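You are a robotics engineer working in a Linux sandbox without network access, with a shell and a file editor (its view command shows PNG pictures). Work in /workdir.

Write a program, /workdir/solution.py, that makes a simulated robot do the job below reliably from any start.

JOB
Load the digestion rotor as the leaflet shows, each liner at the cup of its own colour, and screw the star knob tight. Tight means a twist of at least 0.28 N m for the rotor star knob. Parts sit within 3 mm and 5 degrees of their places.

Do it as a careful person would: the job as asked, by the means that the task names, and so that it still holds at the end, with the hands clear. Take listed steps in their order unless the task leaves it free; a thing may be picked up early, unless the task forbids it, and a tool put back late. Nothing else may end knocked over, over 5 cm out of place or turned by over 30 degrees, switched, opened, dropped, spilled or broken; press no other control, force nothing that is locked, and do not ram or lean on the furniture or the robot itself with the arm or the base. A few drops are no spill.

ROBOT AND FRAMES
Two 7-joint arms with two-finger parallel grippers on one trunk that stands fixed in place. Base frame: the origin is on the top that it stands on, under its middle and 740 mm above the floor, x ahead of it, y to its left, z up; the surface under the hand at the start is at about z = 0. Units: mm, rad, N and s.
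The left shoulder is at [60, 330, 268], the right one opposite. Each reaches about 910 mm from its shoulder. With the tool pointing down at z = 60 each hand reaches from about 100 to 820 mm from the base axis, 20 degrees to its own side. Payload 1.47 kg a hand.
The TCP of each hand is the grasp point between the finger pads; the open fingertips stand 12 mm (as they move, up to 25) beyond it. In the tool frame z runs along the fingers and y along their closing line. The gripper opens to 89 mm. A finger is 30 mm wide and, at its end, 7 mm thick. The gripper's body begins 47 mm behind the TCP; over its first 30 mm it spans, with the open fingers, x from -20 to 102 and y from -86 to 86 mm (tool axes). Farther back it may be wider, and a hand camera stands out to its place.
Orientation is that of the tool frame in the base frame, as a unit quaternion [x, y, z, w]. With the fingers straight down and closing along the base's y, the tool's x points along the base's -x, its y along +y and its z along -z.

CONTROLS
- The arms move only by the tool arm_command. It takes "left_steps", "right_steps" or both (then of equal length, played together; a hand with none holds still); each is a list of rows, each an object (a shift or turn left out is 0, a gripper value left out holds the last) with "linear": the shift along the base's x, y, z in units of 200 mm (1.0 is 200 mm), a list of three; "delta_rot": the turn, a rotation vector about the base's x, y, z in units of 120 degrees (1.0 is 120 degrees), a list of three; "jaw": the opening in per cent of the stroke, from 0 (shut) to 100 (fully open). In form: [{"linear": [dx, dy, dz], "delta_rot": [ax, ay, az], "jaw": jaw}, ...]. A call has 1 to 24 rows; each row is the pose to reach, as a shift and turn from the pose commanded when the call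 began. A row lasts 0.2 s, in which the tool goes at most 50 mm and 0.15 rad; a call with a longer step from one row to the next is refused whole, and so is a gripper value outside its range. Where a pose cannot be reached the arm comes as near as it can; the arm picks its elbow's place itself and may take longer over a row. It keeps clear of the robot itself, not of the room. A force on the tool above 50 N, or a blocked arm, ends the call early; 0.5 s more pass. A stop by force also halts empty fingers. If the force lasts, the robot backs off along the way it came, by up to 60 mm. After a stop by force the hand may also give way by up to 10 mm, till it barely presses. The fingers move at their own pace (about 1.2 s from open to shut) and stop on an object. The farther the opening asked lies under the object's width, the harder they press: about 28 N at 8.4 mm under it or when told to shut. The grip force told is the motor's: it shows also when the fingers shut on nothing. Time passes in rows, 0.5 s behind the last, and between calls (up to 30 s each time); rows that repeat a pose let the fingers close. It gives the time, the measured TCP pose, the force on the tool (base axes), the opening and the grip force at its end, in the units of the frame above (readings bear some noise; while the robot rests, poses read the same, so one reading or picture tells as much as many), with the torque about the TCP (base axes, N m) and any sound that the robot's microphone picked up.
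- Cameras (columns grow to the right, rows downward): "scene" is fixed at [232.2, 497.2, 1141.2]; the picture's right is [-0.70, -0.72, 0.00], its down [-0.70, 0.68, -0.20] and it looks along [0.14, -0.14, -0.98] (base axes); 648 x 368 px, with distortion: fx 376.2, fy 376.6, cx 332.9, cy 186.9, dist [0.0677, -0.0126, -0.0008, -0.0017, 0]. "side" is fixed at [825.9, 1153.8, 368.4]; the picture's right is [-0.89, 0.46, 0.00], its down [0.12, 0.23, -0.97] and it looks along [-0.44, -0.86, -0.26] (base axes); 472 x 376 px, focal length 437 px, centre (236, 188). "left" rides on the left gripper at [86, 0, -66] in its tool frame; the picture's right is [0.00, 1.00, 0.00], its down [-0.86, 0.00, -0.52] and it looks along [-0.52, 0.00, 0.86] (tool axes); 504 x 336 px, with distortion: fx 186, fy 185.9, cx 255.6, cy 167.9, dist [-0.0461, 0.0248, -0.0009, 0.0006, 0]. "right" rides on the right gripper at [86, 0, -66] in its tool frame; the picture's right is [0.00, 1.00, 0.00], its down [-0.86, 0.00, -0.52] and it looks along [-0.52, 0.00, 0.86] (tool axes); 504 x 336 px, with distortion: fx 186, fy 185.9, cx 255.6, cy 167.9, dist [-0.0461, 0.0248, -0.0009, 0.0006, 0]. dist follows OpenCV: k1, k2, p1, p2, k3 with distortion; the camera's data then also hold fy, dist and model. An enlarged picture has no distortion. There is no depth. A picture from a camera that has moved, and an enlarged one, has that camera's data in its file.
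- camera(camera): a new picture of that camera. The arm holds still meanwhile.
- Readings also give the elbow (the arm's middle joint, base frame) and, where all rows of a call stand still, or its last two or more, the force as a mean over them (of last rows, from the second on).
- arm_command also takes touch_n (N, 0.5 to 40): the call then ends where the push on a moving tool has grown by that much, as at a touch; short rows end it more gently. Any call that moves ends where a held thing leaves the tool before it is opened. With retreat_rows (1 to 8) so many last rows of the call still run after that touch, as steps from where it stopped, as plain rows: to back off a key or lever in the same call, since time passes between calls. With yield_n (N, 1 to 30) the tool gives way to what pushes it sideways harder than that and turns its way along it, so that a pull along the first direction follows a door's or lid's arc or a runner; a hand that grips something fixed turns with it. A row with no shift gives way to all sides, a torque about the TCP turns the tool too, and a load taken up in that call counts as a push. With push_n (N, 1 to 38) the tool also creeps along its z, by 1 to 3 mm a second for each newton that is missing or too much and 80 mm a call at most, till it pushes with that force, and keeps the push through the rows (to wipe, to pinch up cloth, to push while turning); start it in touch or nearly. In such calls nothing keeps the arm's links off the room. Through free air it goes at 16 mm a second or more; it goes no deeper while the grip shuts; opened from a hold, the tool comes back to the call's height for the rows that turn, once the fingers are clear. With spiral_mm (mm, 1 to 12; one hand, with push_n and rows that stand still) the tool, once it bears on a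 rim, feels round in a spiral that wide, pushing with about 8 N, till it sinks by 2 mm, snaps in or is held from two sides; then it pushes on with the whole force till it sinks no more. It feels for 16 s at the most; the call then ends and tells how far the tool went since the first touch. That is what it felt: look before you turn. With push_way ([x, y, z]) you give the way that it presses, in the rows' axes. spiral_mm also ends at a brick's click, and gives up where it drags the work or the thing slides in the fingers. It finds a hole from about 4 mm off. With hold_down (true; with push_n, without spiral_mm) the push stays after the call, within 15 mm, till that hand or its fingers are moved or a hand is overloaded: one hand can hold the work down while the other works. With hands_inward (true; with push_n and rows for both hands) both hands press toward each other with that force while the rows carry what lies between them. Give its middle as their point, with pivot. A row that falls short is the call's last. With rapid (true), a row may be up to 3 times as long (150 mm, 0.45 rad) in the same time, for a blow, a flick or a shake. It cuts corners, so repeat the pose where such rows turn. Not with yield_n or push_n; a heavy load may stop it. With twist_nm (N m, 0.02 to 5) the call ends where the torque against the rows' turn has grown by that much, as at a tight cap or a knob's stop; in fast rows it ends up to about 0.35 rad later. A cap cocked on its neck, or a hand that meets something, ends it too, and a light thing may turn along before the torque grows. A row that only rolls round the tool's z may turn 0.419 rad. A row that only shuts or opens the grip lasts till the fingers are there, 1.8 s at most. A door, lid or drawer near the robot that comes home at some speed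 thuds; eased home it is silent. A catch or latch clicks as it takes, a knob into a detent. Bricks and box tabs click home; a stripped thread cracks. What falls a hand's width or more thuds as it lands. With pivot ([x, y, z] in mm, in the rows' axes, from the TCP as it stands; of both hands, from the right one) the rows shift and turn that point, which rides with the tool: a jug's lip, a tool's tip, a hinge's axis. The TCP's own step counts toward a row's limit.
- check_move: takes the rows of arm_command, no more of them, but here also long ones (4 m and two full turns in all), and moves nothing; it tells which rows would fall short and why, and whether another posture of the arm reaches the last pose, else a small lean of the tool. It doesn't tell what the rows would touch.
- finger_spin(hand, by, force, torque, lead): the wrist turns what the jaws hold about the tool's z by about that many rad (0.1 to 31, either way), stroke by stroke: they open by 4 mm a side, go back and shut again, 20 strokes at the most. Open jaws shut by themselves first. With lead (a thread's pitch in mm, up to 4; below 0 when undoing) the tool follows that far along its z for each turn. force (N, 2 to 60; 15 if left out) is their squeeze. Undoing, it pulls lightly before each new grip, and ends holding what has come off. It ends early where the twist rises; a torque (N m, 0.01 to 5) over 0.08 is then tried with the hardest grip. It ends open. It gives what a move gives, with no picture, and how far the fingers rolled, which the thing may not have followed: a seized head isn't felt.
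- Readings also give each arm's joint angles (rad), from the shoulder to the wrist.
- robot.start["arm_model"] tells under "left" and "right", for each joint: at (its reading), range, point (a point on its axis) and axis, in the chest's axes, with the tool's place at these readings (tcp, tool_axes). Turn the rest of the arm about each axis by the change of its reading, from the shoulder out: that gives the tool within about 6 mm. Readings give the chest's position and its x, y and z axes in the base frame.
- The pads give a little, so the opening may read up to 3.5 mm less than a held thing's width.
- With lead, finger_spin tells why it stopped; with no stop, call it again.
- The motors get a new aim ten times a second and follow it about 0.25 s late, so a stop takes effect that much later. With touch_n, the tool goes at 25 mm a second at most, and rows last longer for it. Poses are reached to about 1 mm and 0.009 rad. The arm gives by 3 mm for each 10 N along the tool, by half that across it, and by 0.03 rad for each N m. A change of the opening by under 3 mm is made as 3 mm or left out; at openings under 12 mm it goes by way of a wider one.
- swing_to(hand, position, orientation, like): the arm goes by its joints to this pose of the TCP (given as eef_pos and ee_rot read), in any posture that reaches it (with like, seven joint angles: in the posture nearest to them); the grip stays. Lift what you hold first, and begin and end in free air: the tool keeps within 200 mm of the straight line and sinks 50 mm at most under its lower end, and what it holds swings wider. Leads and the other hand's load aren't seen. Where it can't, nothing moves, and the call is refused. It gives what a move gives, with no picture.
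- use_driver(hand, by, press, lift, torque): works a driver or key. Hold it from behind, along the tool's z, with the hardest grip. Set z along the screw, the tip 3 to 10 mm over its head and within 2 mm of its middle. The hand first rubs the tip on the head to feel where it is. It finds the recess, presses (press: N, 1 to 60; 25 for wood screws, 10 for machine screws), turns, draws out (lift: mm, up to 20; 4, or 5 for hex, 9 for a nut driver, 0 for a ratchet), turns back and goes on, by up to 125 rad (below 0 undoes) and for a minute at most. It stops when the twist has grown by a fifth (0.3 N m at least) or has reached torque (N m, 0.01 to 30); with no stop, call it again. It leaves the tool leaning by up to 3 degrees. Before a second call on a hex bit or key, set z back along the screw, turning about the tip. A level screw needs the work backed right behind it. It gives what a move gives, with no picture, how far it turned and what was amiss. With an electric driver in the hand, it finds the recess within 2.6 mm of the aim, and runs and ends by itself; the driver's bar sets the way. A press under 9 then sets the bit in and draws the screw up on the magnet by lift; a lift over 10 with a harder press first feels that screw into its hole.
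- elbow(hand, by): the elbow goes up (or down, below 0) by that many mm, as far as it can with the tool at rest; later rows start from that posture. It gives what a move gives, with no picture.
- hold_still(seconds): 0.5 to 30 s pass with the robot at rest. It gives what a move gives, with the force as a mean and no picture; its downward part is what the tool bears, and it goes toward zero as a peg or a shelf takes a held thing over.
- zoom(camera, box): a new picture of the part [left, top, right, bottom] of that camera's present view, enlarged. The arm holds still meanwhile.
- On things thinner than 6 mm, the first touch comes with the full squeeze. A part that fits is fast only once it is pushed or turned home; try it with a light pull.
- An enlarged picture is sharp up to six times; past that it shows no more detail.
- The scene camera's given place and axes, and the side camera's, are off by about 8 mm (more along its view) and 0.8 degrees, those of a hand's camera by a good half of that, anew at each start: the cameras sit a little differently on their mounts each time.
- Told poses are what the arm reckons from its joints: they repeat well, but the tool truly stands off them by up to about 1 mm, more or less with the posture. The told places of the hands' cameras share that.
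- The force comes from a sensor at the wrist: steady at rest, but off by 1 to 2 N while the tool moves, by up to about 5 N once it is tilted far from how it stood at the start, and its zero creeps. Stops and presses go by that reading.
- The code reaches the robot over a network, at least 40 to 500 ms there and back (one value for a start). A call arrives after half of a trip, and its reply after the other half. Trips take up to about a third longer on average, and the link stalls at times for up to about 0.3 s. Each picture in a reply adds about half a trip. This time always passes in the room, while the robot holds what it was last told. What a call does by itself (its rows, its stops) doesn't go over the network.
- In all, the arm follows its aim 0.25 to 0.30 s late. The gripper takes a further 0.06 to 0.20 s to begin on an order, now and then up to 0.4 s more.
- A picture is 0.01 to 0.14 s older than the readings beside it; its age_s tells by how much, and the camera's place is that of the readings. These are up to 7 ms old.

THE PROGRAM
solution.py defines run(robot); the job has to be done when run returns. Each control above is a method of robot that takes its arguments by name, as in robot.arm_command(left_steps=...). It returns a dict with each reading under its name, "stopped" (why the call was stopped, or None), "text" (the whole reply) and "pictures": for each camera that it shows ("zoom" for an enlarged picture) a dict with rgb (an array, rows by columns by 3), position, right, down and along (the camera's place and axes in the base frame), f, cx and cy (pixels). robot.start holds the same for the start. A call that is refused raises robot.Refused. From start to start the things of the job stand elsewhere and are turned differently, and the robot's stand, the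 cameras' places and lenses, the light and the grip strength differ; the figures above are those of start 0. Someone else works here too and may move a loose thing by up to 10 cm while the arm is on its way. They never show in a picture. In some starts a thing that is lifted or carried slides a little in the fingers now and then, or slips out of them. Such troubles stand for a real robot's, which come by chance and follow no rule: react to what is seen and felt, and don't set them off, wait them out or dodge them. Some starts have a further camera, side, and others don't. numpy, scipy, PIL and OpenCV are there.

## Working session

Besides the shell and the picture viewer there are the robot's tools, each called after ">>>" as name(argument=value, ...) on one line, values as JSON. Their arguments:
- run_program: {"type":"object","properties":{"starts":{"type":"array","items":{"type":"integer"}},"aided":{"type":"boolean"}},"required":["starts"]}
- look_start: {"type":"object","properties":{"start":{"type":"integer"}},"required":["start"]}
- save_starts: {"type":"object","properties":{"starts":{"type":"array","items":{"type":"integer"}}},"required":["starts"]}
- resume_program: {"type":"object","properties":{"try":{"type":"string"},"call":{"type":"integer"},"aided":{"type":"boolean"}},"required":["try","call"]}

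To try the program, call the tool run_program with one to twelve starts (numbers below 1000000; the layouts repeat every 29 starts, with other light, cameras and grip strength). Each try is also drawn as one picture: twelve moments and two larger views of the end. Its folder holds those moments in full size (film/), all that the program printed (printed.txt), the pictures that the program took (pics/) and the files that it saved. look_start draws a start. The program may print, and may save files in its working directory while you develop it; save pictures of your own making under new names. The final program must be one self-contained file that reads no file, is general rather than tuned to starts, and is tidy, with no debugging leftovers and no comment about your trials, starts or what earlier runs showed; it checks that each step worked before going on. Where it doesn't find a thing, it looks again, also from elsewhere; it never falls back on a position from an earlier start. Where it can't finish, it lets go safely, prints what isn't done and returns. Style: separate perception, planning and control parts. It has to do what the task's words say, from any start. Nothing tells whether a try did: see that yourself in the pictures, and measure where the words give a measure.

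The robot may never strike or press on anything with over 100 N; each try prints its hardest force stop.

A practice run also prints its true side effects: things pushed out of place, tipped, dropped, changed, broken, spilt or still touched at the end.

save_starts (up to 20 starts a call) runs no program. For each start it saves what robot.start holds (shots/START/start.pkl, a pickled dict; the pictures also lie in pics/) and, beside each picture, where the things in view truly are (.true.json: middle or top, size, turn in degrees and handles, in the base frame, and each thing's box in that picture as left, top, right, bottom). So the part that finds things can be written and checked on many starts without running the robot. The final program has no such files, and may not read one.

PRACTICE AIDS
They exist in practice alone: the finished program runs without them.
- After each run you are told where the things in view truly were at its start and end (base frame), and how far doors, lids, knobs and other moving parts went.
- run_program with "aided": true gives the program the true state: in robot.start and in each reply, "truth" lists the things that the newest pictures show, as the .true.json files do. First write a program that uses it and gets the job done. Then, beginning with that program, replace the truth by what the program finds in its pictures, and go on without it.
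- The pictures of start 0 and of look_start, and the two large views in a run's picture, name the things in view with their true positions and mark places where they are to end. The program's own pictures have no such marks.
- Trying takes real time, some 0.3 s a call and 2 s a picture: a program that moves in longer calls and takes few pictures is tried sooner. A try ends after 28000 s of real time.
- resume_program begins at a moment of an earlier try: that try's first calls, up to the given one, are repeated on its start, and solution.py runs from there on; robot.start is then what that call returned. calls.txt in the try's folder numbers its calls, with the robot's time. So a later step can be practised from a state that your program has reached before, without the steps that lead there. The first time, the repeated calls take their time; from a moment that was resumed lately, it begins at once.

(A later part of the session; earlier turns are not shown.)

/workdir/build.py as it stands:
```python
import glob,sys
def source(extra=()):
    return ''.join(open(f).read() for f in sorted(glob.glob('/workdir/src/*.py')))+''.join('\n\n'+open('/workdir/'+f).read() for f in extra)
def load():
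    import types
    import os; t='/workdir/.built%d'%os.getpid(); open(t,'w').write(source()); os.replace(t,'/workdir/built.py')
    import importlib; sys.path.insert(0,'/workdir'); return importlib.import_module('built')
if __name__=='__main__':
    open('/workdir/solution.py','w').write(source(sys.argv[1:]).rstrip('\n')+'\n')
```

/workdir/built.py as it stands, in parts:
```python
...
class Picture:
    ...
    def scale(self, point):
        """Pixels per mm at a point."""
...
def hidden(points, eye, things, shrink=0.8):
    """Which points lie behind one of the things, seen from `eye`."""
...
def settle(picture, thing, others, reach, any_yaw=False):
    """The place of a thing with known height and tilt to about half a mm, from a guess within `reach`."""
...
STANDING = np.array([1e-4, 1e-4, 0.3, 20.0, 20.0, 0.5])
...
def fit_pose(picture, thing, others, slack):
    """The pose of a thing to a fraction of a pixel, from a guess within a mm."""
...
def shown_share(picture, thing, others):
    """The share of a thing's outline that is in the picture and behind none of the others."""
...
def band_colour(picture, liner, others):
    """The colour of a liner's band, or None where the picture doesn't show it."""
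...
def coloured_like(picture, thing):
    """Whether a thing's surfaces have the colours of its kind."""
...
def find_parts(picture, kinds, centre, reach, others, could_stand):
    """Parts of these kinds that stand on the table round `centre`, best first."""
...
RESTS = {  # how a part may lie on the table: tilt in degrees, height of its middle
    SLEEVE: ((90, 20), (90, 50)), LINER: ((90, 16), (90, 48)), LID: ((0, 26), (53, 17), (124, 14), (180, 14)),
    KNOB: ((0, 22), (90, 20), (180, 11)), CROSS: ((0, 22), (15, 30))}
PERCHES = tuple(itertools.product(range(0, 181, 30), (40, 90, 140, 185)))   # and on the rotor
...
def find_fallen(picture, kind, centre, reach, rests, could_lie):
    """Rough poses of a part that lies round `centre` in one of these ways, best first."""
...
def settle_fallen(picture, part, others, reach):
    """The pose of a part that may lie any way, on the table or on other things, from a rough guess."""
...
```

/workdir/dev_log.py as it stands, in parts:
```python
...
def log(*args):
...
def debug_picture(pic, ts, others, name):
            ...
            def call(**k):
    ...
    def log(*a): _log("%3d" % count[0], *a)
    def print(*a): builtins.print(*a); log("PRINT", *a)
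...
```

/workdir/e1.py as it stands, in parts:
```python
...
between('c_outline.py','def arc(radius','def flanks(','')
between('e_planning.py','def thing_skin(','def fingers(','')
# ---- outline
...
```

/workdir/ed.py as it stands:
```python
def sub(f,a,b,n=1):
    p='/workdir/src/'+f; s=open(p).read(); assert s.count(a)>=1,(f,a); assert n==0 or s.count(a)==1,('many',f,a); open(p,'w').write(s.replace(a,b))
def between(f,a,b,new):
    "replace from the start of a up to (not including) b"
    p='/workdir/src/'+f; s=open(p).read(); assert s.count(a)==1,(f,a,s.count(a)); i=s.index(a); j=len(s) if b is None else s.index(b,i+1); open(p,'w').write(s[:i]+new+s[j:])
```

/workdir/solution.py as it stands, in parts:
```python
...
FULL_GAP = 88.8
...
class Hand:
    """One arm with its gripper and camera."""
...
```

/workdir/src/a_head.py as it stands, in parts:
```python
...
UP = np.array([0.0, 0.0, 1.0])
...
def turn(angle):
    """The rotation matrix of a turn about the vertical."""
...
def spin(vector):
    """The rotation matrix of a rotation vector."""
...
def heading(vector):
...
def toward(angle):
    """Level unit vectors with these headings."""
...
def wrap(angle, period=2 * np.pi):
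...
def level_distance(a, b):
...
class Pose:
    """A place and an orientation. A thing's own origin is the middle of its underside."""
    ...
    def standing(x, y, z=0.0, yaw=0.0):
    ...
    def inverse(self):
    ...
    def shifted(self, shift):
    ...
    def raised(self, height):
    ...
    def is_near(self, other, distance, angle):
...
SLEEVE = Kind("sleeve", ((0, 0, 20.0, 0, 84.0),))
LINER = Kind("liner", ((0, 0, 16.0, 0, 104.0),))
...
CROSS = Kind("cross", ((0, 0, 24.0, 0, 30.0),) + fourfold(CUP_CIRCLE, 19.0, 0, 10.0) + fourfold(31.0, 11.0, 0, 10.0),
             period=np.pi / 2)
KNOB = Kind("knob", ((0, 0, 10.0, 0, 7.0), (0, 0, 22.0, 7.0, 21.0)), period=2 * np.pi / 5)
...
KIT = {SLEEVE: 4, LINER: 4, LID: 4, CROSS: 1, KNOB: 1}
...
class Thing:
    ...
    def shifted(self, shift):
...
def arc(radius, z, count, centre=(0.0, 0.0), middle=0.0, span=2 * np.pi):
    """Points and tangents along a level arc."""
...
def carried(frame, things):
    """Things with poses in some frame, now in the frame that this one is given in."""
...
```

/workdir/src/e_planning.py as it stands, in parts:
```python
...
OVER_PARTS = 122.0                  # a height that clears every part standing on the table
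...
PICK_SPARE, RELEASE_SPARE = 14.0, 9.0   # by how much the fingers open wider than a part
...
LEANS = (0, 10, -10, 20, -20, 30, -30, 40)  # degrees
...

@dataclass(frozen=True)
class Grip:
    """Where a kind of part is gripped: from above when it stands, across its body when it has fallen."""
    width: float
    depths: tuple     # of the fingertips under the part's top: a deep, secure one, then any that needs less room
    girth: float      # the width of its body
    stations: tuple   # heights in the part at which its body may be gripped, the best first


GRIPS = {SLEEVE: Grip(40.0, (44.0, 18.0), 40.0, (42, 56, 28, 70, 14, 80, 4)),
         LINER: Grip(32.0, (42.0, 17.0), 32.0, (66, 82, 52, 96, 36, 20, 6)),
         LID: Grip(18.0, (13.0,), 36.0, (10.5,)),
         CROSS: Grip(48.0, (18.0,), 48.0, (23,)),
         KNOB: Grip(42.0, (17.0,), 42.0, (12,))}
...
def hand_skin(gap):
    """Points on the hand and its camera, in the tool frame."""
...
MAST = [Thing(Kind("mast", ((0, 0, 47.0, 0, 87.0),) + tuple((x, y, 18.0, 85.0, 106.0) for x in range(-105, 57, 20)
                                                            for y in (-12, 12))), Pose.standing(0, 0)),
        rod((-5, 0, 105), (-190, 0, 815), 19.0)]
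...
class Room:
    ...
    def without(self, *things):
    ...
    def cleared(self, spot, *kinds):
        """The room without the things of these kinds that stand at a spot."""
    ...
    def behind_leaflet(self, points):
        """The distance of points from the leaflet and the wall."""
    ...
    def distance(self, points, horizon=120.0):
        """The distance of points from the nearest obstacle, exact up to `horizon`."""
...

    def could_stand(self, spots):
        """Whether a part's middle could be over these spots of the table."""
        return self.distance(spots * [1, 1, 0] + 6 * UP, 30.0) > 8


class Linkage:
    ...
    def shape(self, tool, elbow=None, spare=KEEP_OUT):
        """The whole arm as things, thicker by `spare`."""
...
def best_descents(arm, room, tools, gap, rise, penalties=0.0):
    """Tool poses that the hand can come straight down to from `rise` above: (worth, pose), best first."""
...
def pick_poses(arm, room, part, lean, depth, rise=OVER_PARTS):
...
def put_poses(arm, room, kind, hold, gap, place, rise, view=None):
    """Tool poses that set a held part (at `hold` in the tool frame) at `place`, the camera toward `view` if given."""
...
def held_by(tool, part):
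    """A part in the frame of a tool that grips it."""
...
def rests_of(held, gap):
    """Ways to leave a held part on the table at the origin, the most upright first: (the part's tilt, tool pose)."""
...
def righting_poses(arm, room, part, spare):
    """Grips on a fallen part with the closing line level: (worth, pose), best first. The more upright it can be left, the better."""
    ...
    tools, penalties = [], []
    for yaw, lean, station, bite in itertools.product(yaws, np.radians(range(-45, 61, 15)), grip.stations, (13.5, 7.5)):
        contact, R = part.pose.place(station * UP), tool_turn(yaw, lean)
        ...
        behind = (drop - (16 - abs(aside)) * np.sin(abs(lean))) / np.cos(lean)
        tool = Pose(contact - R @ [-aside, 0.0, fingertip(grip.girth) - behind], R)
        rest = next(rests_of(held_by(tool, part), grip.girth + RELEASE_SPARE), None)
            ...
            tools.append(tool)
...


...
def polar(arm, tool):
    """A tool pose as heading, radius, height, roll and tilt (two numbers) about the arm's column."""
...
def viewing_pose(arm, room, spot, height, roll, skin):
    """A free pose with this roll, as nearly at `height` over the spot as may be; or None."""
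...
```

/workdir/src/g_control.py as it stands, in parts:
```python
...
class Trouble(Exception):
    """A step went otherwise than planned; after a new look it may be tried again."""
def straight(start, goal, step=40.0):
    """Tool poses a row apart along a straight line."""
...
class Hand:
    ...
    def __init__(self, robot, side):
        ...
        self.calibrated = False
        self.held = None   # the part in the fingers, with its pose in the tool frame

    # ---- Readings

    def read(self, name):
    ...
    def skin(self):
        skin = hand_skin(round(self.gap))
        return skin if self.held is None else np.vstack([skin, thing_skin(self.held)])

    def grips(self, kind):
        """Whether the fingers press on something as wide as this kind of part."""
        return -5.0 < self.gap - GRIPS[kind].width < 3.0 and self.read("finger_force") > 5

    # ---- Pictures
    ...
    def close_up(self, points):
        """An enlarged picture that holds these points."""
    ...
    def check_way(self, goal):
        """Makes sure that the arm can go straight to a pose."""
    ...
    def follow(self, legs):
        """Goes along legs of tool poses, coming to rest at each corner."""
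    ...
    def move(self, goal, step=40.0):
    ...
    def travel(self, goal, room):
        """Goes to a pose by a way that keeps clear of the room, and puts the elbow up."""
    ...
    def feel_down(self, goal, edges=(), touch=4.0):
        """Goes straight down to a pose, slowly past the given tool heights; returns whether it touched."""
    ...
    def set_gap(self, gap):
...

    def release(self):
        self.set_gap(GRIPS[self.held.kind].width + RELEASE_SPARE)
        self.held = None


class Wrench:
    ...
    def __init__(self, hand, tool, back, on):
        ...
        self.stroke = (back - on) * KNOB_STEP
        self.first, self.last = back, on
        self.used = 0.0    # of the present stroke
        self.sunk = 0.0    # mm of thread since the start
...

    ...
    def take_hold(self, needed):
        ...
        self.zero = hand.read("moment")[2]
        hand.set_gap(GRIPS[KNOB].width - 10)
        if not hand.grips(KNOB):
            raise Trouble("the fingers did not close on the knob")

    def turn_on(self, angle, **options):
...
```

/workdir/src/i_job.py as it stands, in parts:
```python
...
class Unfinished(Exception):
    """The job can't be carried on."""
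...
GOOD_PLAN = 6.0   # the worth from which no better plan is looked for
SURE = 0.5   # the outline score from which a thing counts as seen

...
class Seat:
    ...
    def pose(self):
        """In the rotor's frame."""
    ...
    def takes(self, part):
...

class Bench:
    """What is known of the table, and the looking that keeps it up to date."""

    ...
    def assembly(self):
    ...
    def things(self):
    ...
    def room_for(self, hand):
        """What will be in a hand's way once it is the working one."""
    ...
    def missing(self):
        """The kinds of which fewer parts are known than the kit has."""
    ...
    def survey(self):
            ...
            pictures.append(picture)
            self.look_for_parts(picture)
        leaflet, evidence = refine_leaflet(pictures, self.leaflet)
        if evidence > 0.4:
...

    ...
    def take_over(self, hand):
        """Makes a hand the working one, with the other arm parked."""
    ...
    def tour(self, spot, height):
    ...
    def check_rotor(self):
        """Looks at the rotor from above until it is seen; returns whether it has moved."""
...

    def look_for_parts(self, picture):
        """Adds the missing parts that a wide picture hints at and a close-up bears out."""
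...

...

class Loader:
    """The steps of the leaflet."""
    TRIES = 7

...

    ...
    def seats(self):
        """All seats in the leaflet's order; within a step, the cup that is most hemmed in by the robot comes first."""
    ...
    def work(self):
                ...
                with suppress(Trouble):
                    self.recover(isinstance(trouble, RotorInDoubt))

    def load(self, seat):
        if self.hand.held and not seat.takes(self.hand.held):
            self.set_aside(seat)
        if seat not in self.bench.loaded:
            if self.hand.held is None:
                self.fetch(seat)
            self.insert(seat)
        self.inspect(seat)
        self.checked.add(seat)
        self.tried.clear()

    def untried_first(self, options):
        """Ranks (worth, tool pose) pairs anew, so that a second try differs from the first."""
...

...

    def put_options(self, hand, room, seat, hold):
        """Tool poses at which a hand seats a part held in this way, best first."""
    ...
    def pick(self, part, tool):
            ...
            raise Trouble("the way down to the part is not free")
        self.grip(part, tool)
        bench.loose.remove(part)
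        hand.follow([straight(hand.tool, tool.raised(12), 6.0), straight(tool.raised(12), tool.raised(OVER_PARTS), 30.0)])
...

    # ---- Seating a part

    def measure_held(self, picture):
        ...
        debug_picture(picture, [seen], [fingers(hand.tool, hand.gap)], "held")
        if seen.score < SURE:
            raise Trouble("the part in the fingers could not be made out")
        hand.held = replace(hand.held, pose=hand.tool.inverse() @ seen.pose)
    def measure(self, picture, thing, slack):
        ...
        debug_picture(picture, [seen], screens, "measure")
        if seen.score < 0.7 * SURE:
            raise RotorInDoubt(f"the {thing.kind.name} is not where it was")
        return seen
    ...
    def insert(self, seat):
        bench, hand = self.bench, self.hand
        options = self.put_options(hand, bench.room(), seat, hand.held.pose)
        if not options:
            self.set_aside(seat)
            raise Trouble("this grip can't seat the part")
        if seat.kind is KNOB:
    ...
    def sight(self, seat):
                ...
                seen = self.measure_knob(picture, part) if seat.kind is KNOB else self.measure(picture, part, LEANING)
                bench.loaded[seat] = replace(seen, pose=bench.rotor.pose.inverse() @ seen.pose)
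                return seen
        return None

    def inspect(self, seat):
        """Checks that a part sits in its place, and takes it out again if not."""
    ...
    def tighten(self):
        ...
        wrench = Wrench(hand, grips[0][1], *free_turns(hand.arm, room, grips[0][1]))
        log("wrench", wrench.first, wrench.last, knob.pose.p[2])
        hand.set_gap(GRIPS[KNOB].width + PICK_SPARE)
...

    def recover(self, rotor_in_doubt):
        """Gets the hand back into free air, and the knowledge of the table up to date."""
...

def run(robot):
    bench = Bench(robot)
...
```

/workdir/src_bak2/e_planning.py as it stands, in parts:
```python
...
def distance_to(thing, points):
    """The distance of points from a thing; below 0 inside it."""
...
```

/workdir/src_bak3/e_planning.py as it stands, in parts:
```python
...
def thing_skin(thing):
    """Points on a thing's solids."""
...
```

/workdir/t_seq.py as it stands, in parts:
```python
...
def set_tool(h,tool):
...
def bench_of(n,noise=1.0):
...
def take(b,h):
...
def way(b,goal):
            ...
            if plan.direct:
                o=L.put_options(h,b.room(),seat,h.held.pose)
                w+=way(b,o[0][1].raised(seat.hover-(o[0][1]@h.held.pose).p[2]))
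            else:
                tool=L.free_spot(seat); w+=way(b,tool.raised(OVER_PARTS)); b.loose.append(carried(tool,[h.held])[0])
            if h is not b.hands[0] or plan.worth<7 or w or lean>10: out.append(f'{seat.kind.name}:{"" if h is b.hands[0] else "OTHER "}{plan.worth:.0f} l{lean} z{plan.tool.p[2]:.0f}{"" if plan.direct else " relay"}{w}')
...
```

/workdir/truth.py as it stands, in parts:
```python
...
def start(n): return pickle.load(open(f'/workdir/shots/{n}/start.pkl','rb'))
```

```bash
cd /workdir && cat > e2.py <<'EOF'
from ed import *
sub('e_planning.py','range(-45, 61, 15)','range(-60, 46, 15)')
sub('e_planning.py','R @ [-aside, 0.0','R @ [aside, 0.0')
# ---- control
sub('g_control.py','''        self.held = None   # the part in the fingers, with its pose in the tool frame
''','''        self.held = None   # the part in the fingers, with its pose in the tool frame
        self.width = 0.0   # of what the fingers last closed on
''')
sub('g_control.py','''        skin = hand_skin(round(self.gap))
        return skin if self.held is None else np.vstack([skin, thing_skin(self.held)])

    def grips(self, kind):
        """Whether the fingers press on something as wide as this kind of part."""
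        return -5.0 < self.gap - GRIPS[kind].width < 3.0 and self.read("finger_force") > 5
''','''        """Points on the hand and on what it holds, in the tool frame."""
        skin = hand_skin(round(self.gap))
        return skin if self.held is None else np.vstack([skin, thing_skin(self.held)])

    @property
    def grips(self):
        """Whether the fingers press on something as wide as what they were to close on."""
        return -5.0 < self.gap - self.width < 3.0 and self.read("finger_force") > 5
''')
sub('g_control.py','''    def release(self):
        self.set_gap(GRIPS[self.held.kind].width + RELEASE_SPARE)
''','''    def close_on(self, width):
        self.width = width
        self.set_gap(width - 10)
        log("gripped", self.gap, self.read("finger_force"), self.read("contact_force"))
        if not self.grips:
            raise Trouble("the fingers did not close on the part")

    def release(self):
        self.set_gap(self.width + RELEASE_SPARE)
''')
sub('g_control.py','''        hand.set_gap(GRIPS[KNOB].width - 10)
        if not hand.grips(KNOB):
            raise Trouble("the fingers did not close on the knob")
''','''        hand.close_on(GRIPS[KNOB].width)
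''')
sub('g_control.py','''        self.first, self.last = back, on
''','')
sub('i_job.py','log("wrench", wrench.first, wrench.last, knob','log("wrench", wrench.stroke, knob')

# ---- bench
between('i_job.py','@dataclass\nclass Plan','class Bench','''@dataclass
class Plan:
    """How a part is to be taken."""
    worth: float
    hand: Hand
    part: Thing
    tool: Pose
    width: float    # of the part where it is gripped
    spare: float = PICK_SPARE
    direct: bool = False   # whether this grip can also seat it


''')
between('i_job.py','    def look_for_parts(','class Loader','''    def bare_room(self):
        """What stands on the table and stays there when an arm moves."""
        return replace(self.room(), things=self.things() + MAST + [hand.shape(0.0)[0] for hand in self.hands])

    def admit(self, picture, part):
        """Counts a part in if a close-up bears it out and it is none of those already known."""
        if part.kind is LINER:
            part.colour = band_colour(picture, part, self.screens())
        known = [*self.loose, *self.assembly().values()]
        named = part.kind is not LINER or part.colour not in [other.colour for other in known] + [None]
        apart = all(np.linalg.norm(part.middle - other.middle) > 24 for other in known)
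        log("found", part.kind.name, part.middle, np.degrees(part.pose.tilt), part.score, part.colour, coloured_like(picture, part), apart)
        if part.score > SURE and named and apart and coloured_like(picture, part):
            self.loose.append(part)
            self.lost = [other for other in self.lost if other.kind in self.missing()]
            return True
        return False

    def look_for_standing(self, picture):
        """Adds the missing parts that a wide picture hints at."""
        room = self.bare_room()
        hints = find_parts(picture, self.missing(), self.rotor.pose.p, 640, self.screens(), room.could_stand)
        for hint in [hint for hint in hints if hint.score > 0.35][:20]:
            if hint.kind in self.missing() and room.in_front(hint.top, picture.pose.p):
                close = self.hand.close_up(thing_skin(hint))
                part = fit_pose(close, settle(close, hint, self.screens(), 7.5, any_yaw=True), self.screens(), STANDING)
                if self.admit(close, part) and not self.lost:
                    self.table.append(part.pose.p)

    def look_for_fallen(self, spot):
        """Adds the lost parts that lie round a spot, on the table or on other things."""
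        room, screens = self.bare_room(), self.screens()
        picture = self.hand.close_up(spot * [1, 1, 0] + arc(190.0, 20.0, 16)[0])
        eye = picture.pose.p
        debug_picture(picture, [], [], "search")

        def could_lie(middles):
            return (room.distance(middles, 30.0) > 5) & ~hidden(middles, eye, room.things) & room.in_front(middles, eye)

        for perched, kind in itertools.product((False, True), KIT):
            if not any(part.kind is kind for part in self.lost) or perched and level_distance(spot, self.rotor.pose.p) > 150:
                continue
            search = (self.rotor.pose.p, 120.0, PERCHES) if perched else (spot, 240.0, RESTS[kind])
            for hint in find_fallen(picture, kind, *search, could_lie)[:4]:
                log("fallen?", kind.name, hint.middle, np.degrees(hint.pose.tilt), hint.score)
                if kind in self.missing():
                    close = self.hand.close_up(hint.middle + 1.3 * (thing_skin(hint) - hint.middle))
                    part = settle_fallen(close, hint, screens, 8.0)
                    debug_picture(close, [part], screens, "fallen")
                    if shown_share(close, part, screens) > 0.5:
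                        self.admit(close, part)

    def review(self, picture):
        """Brings the parts that a picture shows well up to date; those that are gone are looked for in it."""
        for part in list(self.loose):
            screens = self.screens(part)
            if picture.scale(part.top) < 0.5 or level_distance(part.top, picture.pose.p) > 260 \\
                    or shown_share(picture, part, screens) < (0.7 if part.stands else 0.5):
                continue
            if part.stands:
                view, seen = picture, fit_pose(picture, settle(picture, part, screens, 6.0), screens, STANDING)
                seen.pose = Pose.standing(*seen.pose.p[:2], yaw=seen.pose.yaw)
            else:
                view = self.hand.close_up(part.middle + 1.3 * (thing_skin(part) - part.middle))
                seen = settle_fallen(view, part, screens, 8.0)
                log("review fallen", seen.kind.name, seen.middle, seen.middle - part.middle, np.degrees(seen.pose.tilt), seen.score)
                debug_picture(view, [seen], screens, "review")
            if seen.score > 0.7 or seen.score > (0.35 if part.stands else 0.5) and coloured_like(view, seen):
                part.pose, part.score = seen.pose, seen.score
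            else:
                log("gone", part.kind.name, part.pose.p, seen.score)
                self.loose.remove(part)
                self.lost.append(part)
        if self.missing():
            self.look_for_standing(picture)

    def search(self, far=True):
        """Looks round the spots where parts were lost and then, if `far`, all over the table, until all parts are known."""
        ring = self.rotor.pose.p + 300 * toward(self.leaflet.yaw + np.radians([0, 180, -60, -120]))
        for spot in [part.pose.p for part in self.lost] + ([self.rotor.pose.p, *ring] if far else []):
            if not self.missing():
                return
            for picture in self.tour(spot, 320.0):
                self.review(picture)
                if self.lost:
                    self.look_for_fallen(spot)
                if not self.missing():
                    return


''')
sub('e_planning.py','''    def could_stand(self, spots):''','''    def in_front(self, points, eye):
        """Whether points can be seen from `eye` past the leaflet."""
        return self.behind_leaflet(np.linspace(points, eye, 16)).min(0) > -self.doubt

    def could_stand(self, spots):''')
sub('i_job.py','''            self.look_for_parts(picture)
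        leaflet, evidence''','''            self.look_for_standing(picture)
        leaflet, evidence''')
sub('i_job.py','SURE = 0.5 ','SURE = 0.6 ')
sub('i_job.py','''        if seen.score < SURE:
            raise Trouble("the part in the fingers''','''        if seen.score < 0.5:
            raise Trouble("the part in the fingers''')
sub('i_job.py','''        if seen.score < 0.7 * SURE:
            raise RotorInDoubt''','''        if seen.score < 0.35:
            raise RotorInDoubt''')
sub('i_job.py','''        if seen.score < 0.7 * SURE:
            raise Trouble("the knob could''','''        if seen.score < 0.35:
            raise Trouble("the knob could''')

# ---- loader
between('i_job.py','    def load(self, seat)','    def untried_first','''    def load(self, seat):
        if self.hand.held and not (seat.takes(self.hand.held) and self.put_options(self.hand, seat, self.hand.held, self.hand.width)):
            self.set_aside()
        if seat not in self.bench.loaded:
            if self.hand.held is None:
                self.fetch(seat)
            self.insert(seat)
        self.inspect(seat)
        self.checked.add(seat)
        self.tried.clear()

''')
between('i_job.py','    def put_options(','    # ---- Seating a part','''    def put_options(self, hand, seat, held, width, room=None):
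        """Tool poses at which a hand seats a part held in this way, best first."""
        rotor, let_go = self.bench.rotor.pose, seat.let_go(held.pose)
        if -held.pose.R[2, 2] < np.cos(0.15 if seat.kind is KNOB else 0.65) or let_go > 32:
            return []
        place = rotor @ seat.pose.raised(let_go)
        outward = None if seat.cup is None else heading(place.p - rotor.p)
        room = (room or self.bench.room()).cleared(place.p, SLEEVE, LINER)
        return self.untried_first(put_poses(hand.arm, room, seat.kind, held.pose, width + RELEASE_SPARE, place,
                                            seat.hover - place.p[2], outward))

    def plans(self, hand, seat, parts):
        """Ways for a hand to take one of these standing parts for a seat."""
        plans, room, grip = [], self.bench.room_for(hand), GRIPS[seat.kind]
        styles = [(12 * abs(lean) + 9 * grip.depths.index(depth), lean, depth) for lean in np.radians(LEANS) for depth in grip.depths]
        for cost, lean, depth in sorted(styles, key=lambda style: style[0]):
            if any(plan.worth > max(11 - cost, 0) for plan in plans):
                break
            for part in parts:
                picks = self.untried_first(pick_poses(hand.arm, room, part, lean, depth))
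                for worth, tool in picks[:3 if part.kind is CROSS else 1]:
                    puts = self.put_options(hand, seat, held_by(tool, part), grip.width, room)
                    worth = (min(worth, puts[0][0]) if puts else worth - 45) - cost - 4 * self.bench.hands.index(hand)
                    plans.append(Plan(worth, hand, part, tool, grip.width, direct=bool(puts)))
        return plans

    def best_plan(self, seat, parts):
        """The best way to take one of these standing parts, with the arm nearer to the rotor if that does well; or None."""
        plans = []
        for hand in self.bench.hands:
            if not any(plan.worth > GOOD_PLAN for plan in plans):
                plans += self.plans(hand, seat, parts)
        return max(plans, key=lambda plan: plan.worth, default=None)

    def righting_plan(self):
        """The best way to take a part that has fallen; or None."""
        plans = []
        for hand, spare in itertools.product(self.bench.hands, (PICK_SPARE, 7.0)):
            for part in self.bench.loose:
                if not part.stands and not any(plan.worth > -5 for plan in plans):
                    options = self.untried_first(righting_poses(hand.arm, self.bench.room_for(hand), part, spare))
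                    cost = 6 * self.bench.hands.index(hand) + 0.5 * (PICK_SPARE - spare)
                    plans += [Plan(worth - cost, hand, part, tool, GRIPS[part.kind].girth, spare) for worth, tool in options[:1]]
        return max(plans, key=lambda plan: plan.worth, default=None)

    def clearing_plan(self, parts):
        """A way to take away the standing part that is nearest to one of these; or None."""
        def nearness(other):
            return min(distance_to(part, thing_skin(other)).min() for part in parts)

        for other in sorted((other for other in self.bench.loose if other.stands and other not in parts), key=nearness):
            plan = self.best_plan(self.seat_of(other), [other]) if nearness(other) < 70 else None
            if plan is not None:
                return replace(plan, direct=False)
        return None

    def seat_of(self, part):
        return next(seat for seat in self.seats() if seat.takes(part) and seat not in self.bench.loaded)

    def fetch(self, seat):
        """Takes a part for a seat. Before that it stands up what has fallen, and moves what is in the way or badly placed."""
        bench = self.bench
        for _ in range(10):
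            if not any(map(seat.takes, bench.loose)):
                bench.search()
            parts = list(filter(seat.takes, bench.loose))
            if not parts:
                raise Unfinished(f"no part was found for the {seat}")
            plan = self.righting_plan() or self.best_plan(seat, [part for part in parts if part.stands]) or self.clearing_plan(parts)
            if plan is None:
                raise Unfinished(f"the part for the {seat} is out of reach")
            log("choice", plan.hand.side, plan.worth, plan.direct)
            if plan.hand is not self.hand:
                bench.take_over(plan.hand)
            self.pick(plan)
            if plan.direct:
                return
            self.set_aside()
        raise Trouble("no grip was found that can seat the part")

    def pick(self, plan):
        bench, hand, part = self.bench, self.hand, plan.part
        planned, gap = replace(part), plan.width + plan.spare
        self.tried.append(plan.tool)
        hand.set_gap(gap)
        hand.travel(plan.tool.raised(OVER_PARTS), bench.room())
        bench.review(hand.picture())
        if part not in bench.loose:
            raise Trouble("the part is no longer where it was")
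        room = bench.room()
        if planned.stands:
            tools = [part.pose @ planned.pose.inverse() @ plan.tool]
            options = best_descents(hand.arm, room.without(part), tools, gap, OVER_PARTS)
        else:
            options = [option for option in righting_poses(hand.arm, room, part, plan.spare) if option[1].is_near(plan.tool, 25.0, 0.2)]
        if not options:
            raise Trouble("the way down to the part is not free")
        tool = options[0][1]
        log("pick", part.kind.name, part.colour, part.pose.p, "moved", part.middle - planned.middle, part.score, polar(hand.arm, tool))
        self.grip(part, tool, plan.width)
        bench.loose.remove(part)
        hand.follow([straight(hand.tool, tool.raised(12), 6.0), straight(tool.raised(12), tool.raised(OVER_PARTS), 30.0)])
        self.check_grip()

    def grip(self, part, tool, width):
        """Comes down on a part from straight above and closes on it."""
        hand = self.hand
        hand.check_way(tool)
        hand.move(tool.raised(hand.tool.p[2] - tool.p[2]))
        if hand.feel_down(tool, touch=5.0) and hand.tool.p[2] > tool.p[2] + 2.0:
            raise Trouble("the fingers met something on the way down")
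        hand.close_on(width)
        held = held_by(hand.tool, part)
        hand.held = held.shifted(held.middle * [0, -1, 0])

    def check_grip(self):
        if not self.hand.grips:
            raise Trouble("the part has left the fingers")

    # ---- Setting a part down

    def free_spots(self):
        """Spots of the table for the held part, those with much room round them and easy to reach first."""
        bench, hand = self.bench, self.hand
        spots = np.array([(a + b) / 2 for a, b in itertools.combinations_with_replacement(bench.table, 2)]) * [1, 1, 0]
        worth = np.minimum(bench.room().distance(spots + 10 * UP) - hand.held.kind.radius, 70)
        worth -= 0.2 * np.maximum(np.abs(level_distance(spots, hand.arm.shoulder) - 390) - 120, 0)
        chosen = []
        for spot in spots[np.argsort(-worth)]:
            if len(chosen) < 15 and all(level_distance(spot, other) > 50 for other in chosen):
                chosen.append(spot)
        return chosen

    def set_down_pose(self):
        """A tool pose that leaves the held part on the table, as upright as may be, where a good grip is to be had if it can."""
        hand, room = self.hand, self.bench.room()
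        gap = hand.width + RELEASE_SPARE
        for tilt, rest in rests_of(hand.held, gap):
            tools = []
            for spot in self.free_spots():
                options = put_poses(hand.arm, room, SLEEVE, rest.inverse(), gap, Pose.standing(*spot[:2]), OVER_PARTS)
                for _, tool in self.untried_first(options)[:9 if tilt > 1 else 1:3]:
                    part = carried(tool, [hand.held])[0]
                    if room.distance(thing_skin(part), 30.0).min() > 12:
                        tools.append(tool)
                        if self.is_handy(part):
                            return tool
            if tools:
                return tools[0]
        raise Unfinished(f"there is no free spot to set the {hand.held.kind.name} down")

    def is_handy(self, part):
        """Whether one grip would take a part on from there: to its seat or, if it lies, to standing."""
        if part.toppled:
            return any(worth > -5 for worth, _ in righting_poses(self.hand.arm, self.bench.room(), part, PICK_SPARE))
        plan = self.best_plan(self.seat_of(part), [part])
        return plan is not None and plan.direct

    def set_aside(self):
        """Leaves the held part on the table."""
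        bench, hand = self.bench, self.hand
        tool = self.set_down_pose()
        place = tool @ hand.held.pose
        log("set down", hand.held.kind.name, place.p, np.degrees(place.tilt), polar(hand.arm, tool))
        hand.travel(tool.raised(OVER_PARTS), bench.room())
        with suppress(Trouble):
            self.measure_held(hand.close_up(thing_skin(hand.load)))
        self.check_grip()
        tool = place @ hand.held.pose.inverse()
        hand.check_way(tool)
        hand.move(tool.raised(30), 25.0)
        hand.feel_down(tool.raised(-4), [tool.p[2]])
        self.check_grip()
        part = hand.load
        log("  down", hand.tool.p - tool.p, hand.read("contact_force"), hand.read("joint angles"))
        hand.release()
        if part.pose.tilt < 0.1:
            bench.loose.append(replace(part, pose=Pose.standing(*part.pose.p[:2], yaw=part.pose.yaw)))
        else:
            bench.lost.append(part)
        hand.move(tool.raised(OVER_PARTS), 30.0)
        bench.search(far=False)

''')
sub('i_job.py','''        options = self.put_options(hand, bench.room(), seat, hand.held.pose)
        if not options:
            self.set_aside(seat)
            raise''','''        options = self.put_options(hand, seat, hand.held, hand.width)
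        if not options:
            raise''')
sub('i_job.py','''                self.grip(part, tool)
                del''','''                self.grip(part, tool, GRIPS[part.kind].width)
                del''')
sub('i_job.py','''                bench.loaded[seat] = replace(seen, pose=bench.rotor.pose.inverse() @ seen.pose)
                return seen
''','''                log("  coloured", coloured_like(picture, seen))
                if seen.score > SURE:
                    bench.loaded[seat] = replace(seen, pose=bench.rotor.pose.inverse() @ seen.pose)
                    return seen
''')
between('i_job.py','    def recover(','def run(','''    # ---- After trouble

    def recover(self, seat, rotor_in_doubt):
        """Gets the hand back into free air, and the knowledge of the table up to date."""
        bench, hand = self.bench, self.hand
        if hand.held and not hand.grips:
            part, hand.held = hand.load, None
            log("lost at", part.pose.p, hand.gap)
            if level_distance(part.pose.p, bench.rotor.pose.p) < 150:
                self.doubt_last_step()
            if seat and seat.takes(part) and level_distance(part.pose.p, bench.rotor.pose.place(seat.pose.p)) < 12:
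                bench.loaded[seat] = replace(part, pose=seat.pose)
            else:
                bench.lost.append(replace(part, pose=Pose.standing(*part.pose.p[:2])))
        self.back_off()
        bench.review(hand.picture())
        if rotor_in_doubt and bench.check_rotor():
            self.doubt_last_step()
        if hand.held is None:
            bench.search(far=False)

    def doubt_last_step(self):
        """Has the parts that lie uppermost on the rotor inspected again."""
        kinds = [seat.kind for seat in self.bench.loaded]
        self.checked = {seat for seat in self.checked if seat.kind is not kinds[-1]}

    def back_off(self):
        """Opens empty fingers, and lifts the hand over the parts on the table."""
        hand = self.hand
        if hand.held is None:
            hand.set_gap(max(hand.gap + 3, hand.width + RELEASE_SPARE))
        lowest = hand.tool.place(hand.skin())[:, 2].min()
        with suppress(Trouble):
            if lowest < OVER_PARTS:
                hand.move(hand.tool.raised(OVER_PARTS - lowest), 20.0)


''')
sub('i_job.py','self.recover(isinstance','self.recover(seat, isinstance')
sub('i_job.py','TRIES = 7','TRIES = 10')
EOF
python3 e2.py && sed -i 's/L.put_options(h,b.room(),seat,h.held.pose)/L.put_options(h,seat,h.held,plan.width)/; s/tool=L.free_spot(seat)/h.width=plan.width; tool=L.set_down_pose()/' t_seq.py && python3 -c "import build;build.load()" && python3 t_seq.py 0 5 27 && cat > t_right.py <<'EOF'
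from t_seq import *
import sys
# how well can parts that lie anywhere be righted?
n=int(sys.argv[1]); kind={k.name:k for k in KIT}[sys.argv[2]]; tilt=np.radians(float(sys.argv[3])); free=len(sys.argv)>4
b=bench_of(n); take(b,b.hands[0]); L=Loader(b); rng=np.random.default_rng(1)
set_tool(b.hand,viewing_pose(b.hand.arm,b.room(),b.rotor.pose.p,350,0,b.hand.skin()))
orig=[p for p in b.loose if p.kind is kind][0]; b.loose.remove(orig)
if free: b.loose=[]
for i in range(12):
    while True:
        spot=b.table[rng.integers(14)]+np.append(rng.normal(0,50,2),0); az=rng.uniform(0,2*np.pi)
        part=Thing(kind,Pose(spot*[1,1,0],turn(az)@spin([0,tilt,0])),orig.colour); part=part.shifted(-part.lowest*UP)
        if b.bare_room().distance(thing_skin(part)).min()>0: break
    gap=b.bare_room().distance(thing_skin(part)).min()
    b.loose.append(part); t0=time.time(); plan=L.righting_plan(); t1=time.time(); b.loose.remove(part)
    rel=np.degrees(wrap(az-heading(spot-b.hands[0].arm.shoulder)))
    if plan is None: print('r %.0f az %.0f gap %.0f NONE'%(level_distance(spot,b.hands[0].arm.shoulder),rel,gap)); continue
    h=plan.hand
    if h is not b.hand: take(b,h)
    w=way(b,plan.tool.raised(OVER_PARTS)); h.held=held_by(plan.tool,part); h.width=plan.width; h.reading[h.side+'_finger_gap']=plan.width
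    tool=L.set_down_pose(); w+=way(b,tool.raised(OVER_PARTS)); end=h.load; h.held=None
    print('r %.0f az %.0f gap %.0f'%(level_distance(spot,b.hands[0].arm.shoulder),rel,gap),h.side,'worth %.0f spare %.0f lean %.0f -> %.0f tilt %.0f z %.0f'%(plan.worth,plan.spare,np.degrees(np.arcsin(-plan.tool.R[2,0])),np.degrees(np.arcsin(-tool.R[2,0])),np.degrees(end.pose.tilt),end.lowest-122),w,'%.1fs %.1fs'%(t1-t0,time.time()-t1))
    if b.hand is not b.hands[0]: take(b,b.hands[0])
    set_tool(b.hand,viewing_pose(b.hand.arm,b.room(),b.rotor.pose.p,350,0,b.hand.skin()))
EOF
python3 t_right.py 0 liner 90 & python3 t_right.py 0 sleeve 90 > o2; wait; cat o2
```

```text
0 [('l', [2.4, 450.0, 500.0]), ('r', [0.3, 190.0, 550.0])] ['lid:12 l20 z44', '[4, -3]'] 11s
5 [('l', [2.8, 450.0, 500.0]), ('r', [0.5, 190.0, 550.0])] ['sleeve:-9 l30 z68', 'liner:6 l10 z89', 'lid:12 l20 z44', '[3, -3]'] 22s
27 [('l', [2.8, 450.0, 500.0]), ('r', [2.8, 190.0, 550.0])] ['sleeve:-14 l30 z94', 'liner:6 l10 z89', '[3, -3]'] 22s
r 431 az -23 gap 16 left worth -3 spare 7 lean 30 -> -60 tilt 0 z -0  0.6s 0.3s
r 287 az -27 gap 11 left worth 5 spare 14 lean 30 -> -60 tilt 0 z 0  0.3s 0.3s
r 558 az -11 gap 7 left worth -28 spare 14 lean -0 -> -0 tilt 90 z 0  0.9s 1.0s
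r 151 az 87 gap 18 left worth 10 spare 14 lean 30 -> -60 tilt 0 z 0  0.2s 0.3s
r 139 az -87 gap 37 left worth -51 spare 14 lean 45 -> 45 tilt 90 z 0  1.6s 1.6s
r 414 az -38 gap 6 left worth 4 spare 14 lean 30 -> -60 tilt 0 z 0  0.3s 0.3s
r 337 az 11 gap 29 left worth 10 spare 14 lean 30 -> -60 tilt 0 z -0  0.3s 0.3s
r 206 az -143 gap 30 left worth -28 spare 14 lean 30 -> 30 tilt 90 z 0  2.5s 1.8s
r 244 az -69 gap 4 right worth -4 spare 14 lean -30 -> 60 tilt 0 z -0  1.5s 0.9s
r 407 az -38 gap 11 left worth 9 spare 14 lean 30 -> -60 tilt 0 z 0  0.3s 0.3s
r 297 az -22 gap 5 right worth -10 spare 14 lean -30 -> 60 tilt 0 z 0  2.4s 0.8s
r 518 az 71 gap 11 left worth 10 spare 14 lean 30 -> -60 tilt 0 z -0  0.8s 0.3s
r 431 az -23 gap 15 left worth 11 spare 14 lean 30 -> -60 tilt 0 z 0  0.3s 0.5s
r 287 az -27 gap 8 left worth 3 spare 14 lean 30 -> -60 tilt 0 z -0  0.3s 0.6s
r 558 az -11 gap 8 left worth -24 spare 14 lean -15 -> -15 tilt 90 z 0  0.9s 0.8s
r 151 az 87 gap 18 left worth 9 spare 14 lean 30 -> -60 tilt 0 z -0  0.2s 0.6s
r 139 az -87 gap 33 left worth -11 spare 14 lean 45 -> -45 tilt 0 z -0  1.6s 0.8s
r 414 az -38 gap 3 left worth 10 spare 14 lean 30 -> -60 tilt 0 z 0  0.3s 0.6s
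r 337 az 11 gap 25 left worth 6 spare 14 lean 30 -> -60 tilt 0 z -0  0.3s 0.6s
r 206 az -143 gap 30 left worth 10 spare 14 lean 30 -> -60 tilt 0 z 0  0.2s 0.6s
r 244 az -69 gap 4 left worth -1 spare 14 lean 30 -> -60 tilt 0 z 0  0.5s 0.5s
r 387 az -149 gap 2 left worth 11 spare 14 lean 30 -> -60 tilt 0 z 0  0.3s 0.6s
r 407 az -38 gap 8 left worth 8 spare 14 lean 30 -> -60 tilt 0 z -0  0.4s 0.6s
r 297 az -22 gap 3 left worth -44 spare 14 lean -0 -> -0 tilt 90 z 0  2.3s 0.5s
```

```bash
cd /workdir && cat > dev_drop.py <<'EOF'
# development only: lets parts go in mid-air, to practise the recovery
_D = {"left": None, "rng": None, "count": 0}
_P, _MOST = 0.3, 5
_pick, _play = Loader.pick, Hand.play
def pick(self, plan):
    if _D["rng"] is None: _D["rng"] = np.random.default_rng(int(abs(self.bench.robot.start["left_eef_pos"][0] * 100 + self.bench.rotor.pose.p[0].round())))
    _D["left"] = _D["rng"].uniform(40, 620) if _D["rng"].random() < _P and _D["count"] < _MOST else None
    _pick(self, plan)
def play(self, tools, **options):
    if self.held is None or _D["left"] is None or options: return _play(self, tools, **options)
    gone = np.cumsum(np.linalg.norm(np.diff([self.tool.p] + [t.p for t in tools], axis=0), axis=1))
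    if gone[-1] < _D["left"]:
        _D["left"] -= gone[-1]
        return _play(self, tools)
    k = int(np.searchsorted(gone, _D["left"])); _D["left"] = None; _D["count"] += 1
    if k > 6: _play(self, tools[:k - 4]); tools, k = tools[k - 4:], 4
    rows = self.rows(tools[:k + 3])
    for row in rows[max(k - 1, 0):]: row["jaw"] = min(100.0, 100 * (self.width + 14) / FULL_GAP)
    self.call("arm_command", **{self.side + "_steps": rows})
    print("INDUCED DROP of", self.held.kind.name, self.load.pose.p.round())
    self.set_gap(self.width - 10)
    return "the held thing left the tool"
Loader.pick, Hand.play = pick, play
EOF
python3 build.py dev_log.py dev_drop.py && python3 -m pyflakes solution.py 2>/dev/null | head
```

```text
(no output)
```

>>> run_program(starts=[11,18])

```text
start 11: the program ran to its end; ended at 1450 s after 840 calls; force stops 0; side effects: dr sleeve2 was dropped, not set down; dr sleeve4 was dropped, not set down; picture: runs/021_start11/film.png
truly, at the start (base frame, mm): digestion rotor middle [339.0, 173.0, 84.0], turned -136.0 degrees; pressure sleeve middle [519.0, 282.0, 42.0], turned -72.0 degrees; red banded liner middle [283.0, -123.0, 52.0], turned -7.0 degrees; liner lid middle [413.0, 410.0, 14.0], turned 63.0 degrees; pressure sleeve middle [473.0, 444.0, 42.0], turned -34.0 degrees; yellow banded liner middle [258.0, 58.0, 52.0], turned -120.0 degrees; liner lid middle [193.0, 393.0, 14.0], turned -107.0 degrees; pressure sleeve middle [399.0, 599.0, 42.0], turned 139.0 degrees; green banded liner middle [302.0, -15.0, 52.0], turned 84.0 degrees; liner lid middle [469.0, 225.0, 14.0], turned -36.0 degrees; pressure sleeve middle [449.0, 357.0, 42.0], turned -52.0 degrees; blue banded liner middle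 [68.0, 70.0, 52.0], turned 94.0 degrees; liner lid middle [45.0, 158.0, 14.0], turned 100.0 degrees; rotor clamping cross middle [635.0, 462.0, 15.0], turned 161.0 degrees; rotor star knob middle [239.0, -71.0, 11.0], turned 163.0 degrees; leaflet middle [562.0, 5.0, 133.0], turned -132.0 degrees
truly, at the end (base frame, mm): digestion rotor middle [339.0, 173.0, 84.0], turned -136.0 degrees; pressure sleeve middle [341.0, 229.0, 56.0], turned 7.0 degrees; red banded liner middle [341.0, 229.0, 66.0], turned 110.0 degrees; liner lid middle [341.0, 229.0, 124.0], turned 82.0 degrees; pressure sleeve middle [284.0, 173.0, 56.0], turned 155.0 degrees; yellow banded liner middle [284.0, 173.0, 66.0], turned 152.0 degrees; liner lid middle [339.0, 117.0, 124.0], turned -178.0 degrees; pressure sleeve middle [395.0, 172.0, 56.0], turned 58.0 degrees; green banded liner middle [339.0, 118.0, 66.0], turned 85.0 degrees; liner lid middle [284.0, 173.0, 124.0], turned -137.0 degrees; pressure sleeve middle [339.0, 117.0, 56.0], turned -35.0 degrees; blue banded liner middle [396.0, 173.0, 66.0], turned 152.0 degrees; liner lid middle [396.0, 172.0, 124.0], turned 139.0 degrees; rotor clamping cross middle [340.0, 173.0, 138.0], turned 134.0 degrees; rotor star knob middle [339.0, 173.0, 164.0], turned -158.0 degrees; leaflet middle [562.0, 5.0, 133.0], turned -132.0 degrees
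INDUCED DROP of sleeve [284. 175.  72.]
sleeve at the yellow cup: a move was stopped: the held thing left the tool
INDUCED DROP of sleeve [340. 117. 182.]
sleeve at the green cup: a move was stopped: the held thing left the tool
sleeve at the green cup: the part is not in its seat
INDUCED DROP of sleeve [379. 420. 163.]
sleeve at the green cup: a move was stopped: the held thing left the tool
solution.py:1109: RuntimeWarning: invalid value encountered in arccos
  leans = np.arccos(-np.array([R[2, 2], rest[1].R[2, 2]]))
INDUCED DROP of sleeve [298. 496. 142.]
sleeve at the green cup: a move was stopped: the held thing left the tool
sleeve at the green cup: no grip was found that can seat the part
INDUCED DROP of sleeve [295. 500. 141.]
sleeve at the green cup: a move was stopped: the held thing left the tool
knob tightened to 0.43 N m
real 906 s, cpu 183 s, calls 840

start 18: the program ran to its end; ended at 2198 s after 1063 calls; force stops 0; side effects: none; picture: runs/021_start18/film.png
truly, at the start (base frame, mm): digestion rotor middle [382.0, 139.0, 84.0], turned -37.0 degrees; pressure sleeve middle [224.0, 283.0, 42.0], turned 58.0 degrees; red banded liner middle [272.0, -83.0, 52.0], turned -160.0 degrees; liner lid middle [356.0, 366.0, 14.0], turned -7.0 degrees; pressure sleeve middle [562.0, 229.0, 42.0], turned 75.0 degrees; yellow banded liner middle [235.0, 200.0, 52.0], turned 23.0 degrees; liner lid middle [473.0, 259.0, 14.0], turned -88.0 degrees; pressure sleeve middle [487.0, 626.0, 42.0], turned -175.0 degrees; green banded liner middle [269.0, -8.0, 52.0], turned 144.0 degrees; liner lid middle [153.0, 221.0, 14.0], turned -77.0 degrees; pressure sleeve middle [614.0, 368.0, 42.0], turned 51.0 degrees; blue banded liner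 middle [166.0, 66.0, 52.0], turned -108.0 degrees; liner lid middle [206.0, -136.0, 14.0], turned -53.0 degrees; rotor clamping cross middle [477.0, 425.0, 15.0], turned 162.0 degrees; rotor star knob middle [108.0, 131.0, 11.0], turned -105.0 degrees; leaflet middle [544.0, -25.0, 133.0], turned -136.0 degrees
truly, at the end (base frame, mm): digestion rotor middle [383.0, 139.0, 84.0], turned -37.0 degrees; pressure sleeve middle [438.0, 147.0, 56.0], turned 76.0 degrees; red banded liner middle [328.0, 131.0, 66.0], turned 116.0 degrees; liner lid middle [327.0, 131.0, 124.0], turned -118.0 degrees; pressure sleeve middle [391.0, 83.0, 56.0], turned 14.0 degrees; yellow banded liner middle [391.0, 83.0, 66.0], turned -104.0 degrees; liner lid middle [375.0, 194.0, 124.0], turned -74.0 degrees; pressure sleeve middle [374.0, 194.0, 56.0], turned -138.0 degrees; green banded liner middle [438.0, 147.0, 66.0], turned -174.0 degrees; liner lid middle [438.0, 146.0, 124.0], turned 40.0 degrees; pressure sleeve middle [328.0, 131.0, 56.0], turned -110.0 degrees; blue banded liner middle [375.0, 194.0, 66.0], turned 20.0 degrees; liner lid middle [391.0, 83.0, 124.0], turned 123.0 degrees; rotor clamping cross middle [383.0, 138.0, 138.0], turned 143.0 degrees; rotor star knob middle [383.0, 139.0, 164.0], turned 2.0 degrees; leaflet middle [544.0, -25.0, 133.0], turned -136.0 degrees
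INDUCED DROP of sleeve [486. 625. 123.]
sleeve at the blue cup: a move was stopped: the held thing left the tool
sleeve at the blue cup: the fingers met something on the way down
solution.py:1109: RuntimeWarning: invalid value encountered in arccos
  leans = np.arccos(-np.array([R[2, 2], rest[1].R[2, 2]]))
sleeve at the blue cup: no grip was found that can seat the part
INDUCED DROP of liner [165.  67. 121.]
liner at the blue cup: a move was stopped: the held thing left the tool
INDUCED DROP of liner [392.  83. 182.]
liner at the yellow cup: a move was stopped: the held thing left the tool
liner at the yellow cup: the fingers did not close on the part
liner at the yellow cup: the fingers did not close on the part
liner at the yellow cup: the part is not in its seat
INDUCED DROP of lid [411. 215. 160.]
lid at the blue cup: a move was stopped: the held thing left the tool
lid at the blue cup: the way down to the part is not free
lid at the blue cup: a move was stopped: stopped in row 6 (left hand): the held thing left the tool; the commanded pose is now the measured one
lid at the blue cup: the way down to the part is not free
lid at the blue cup: the way down to the part is not free
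lid at the blue cup: the way down to the part is not free
lid at the blue cup: the part is no longer where it was
INDUCED DROP of lid [152. 221. 122.]
lid at the green cup: a move was stopped: the held thing left the tool
lid at the green cup: a move was stopped: stopped in row 9 (left hand): the held thing left the tool; the commanded pose is now the measured one
cross: a move was stopped: stopped in row 9 (left hand): the held thing left the tool; the commanded pose is now the measured one
knob tightened to 0.45 N m
real 1314 s, cpu 322 s, calls 1063
```

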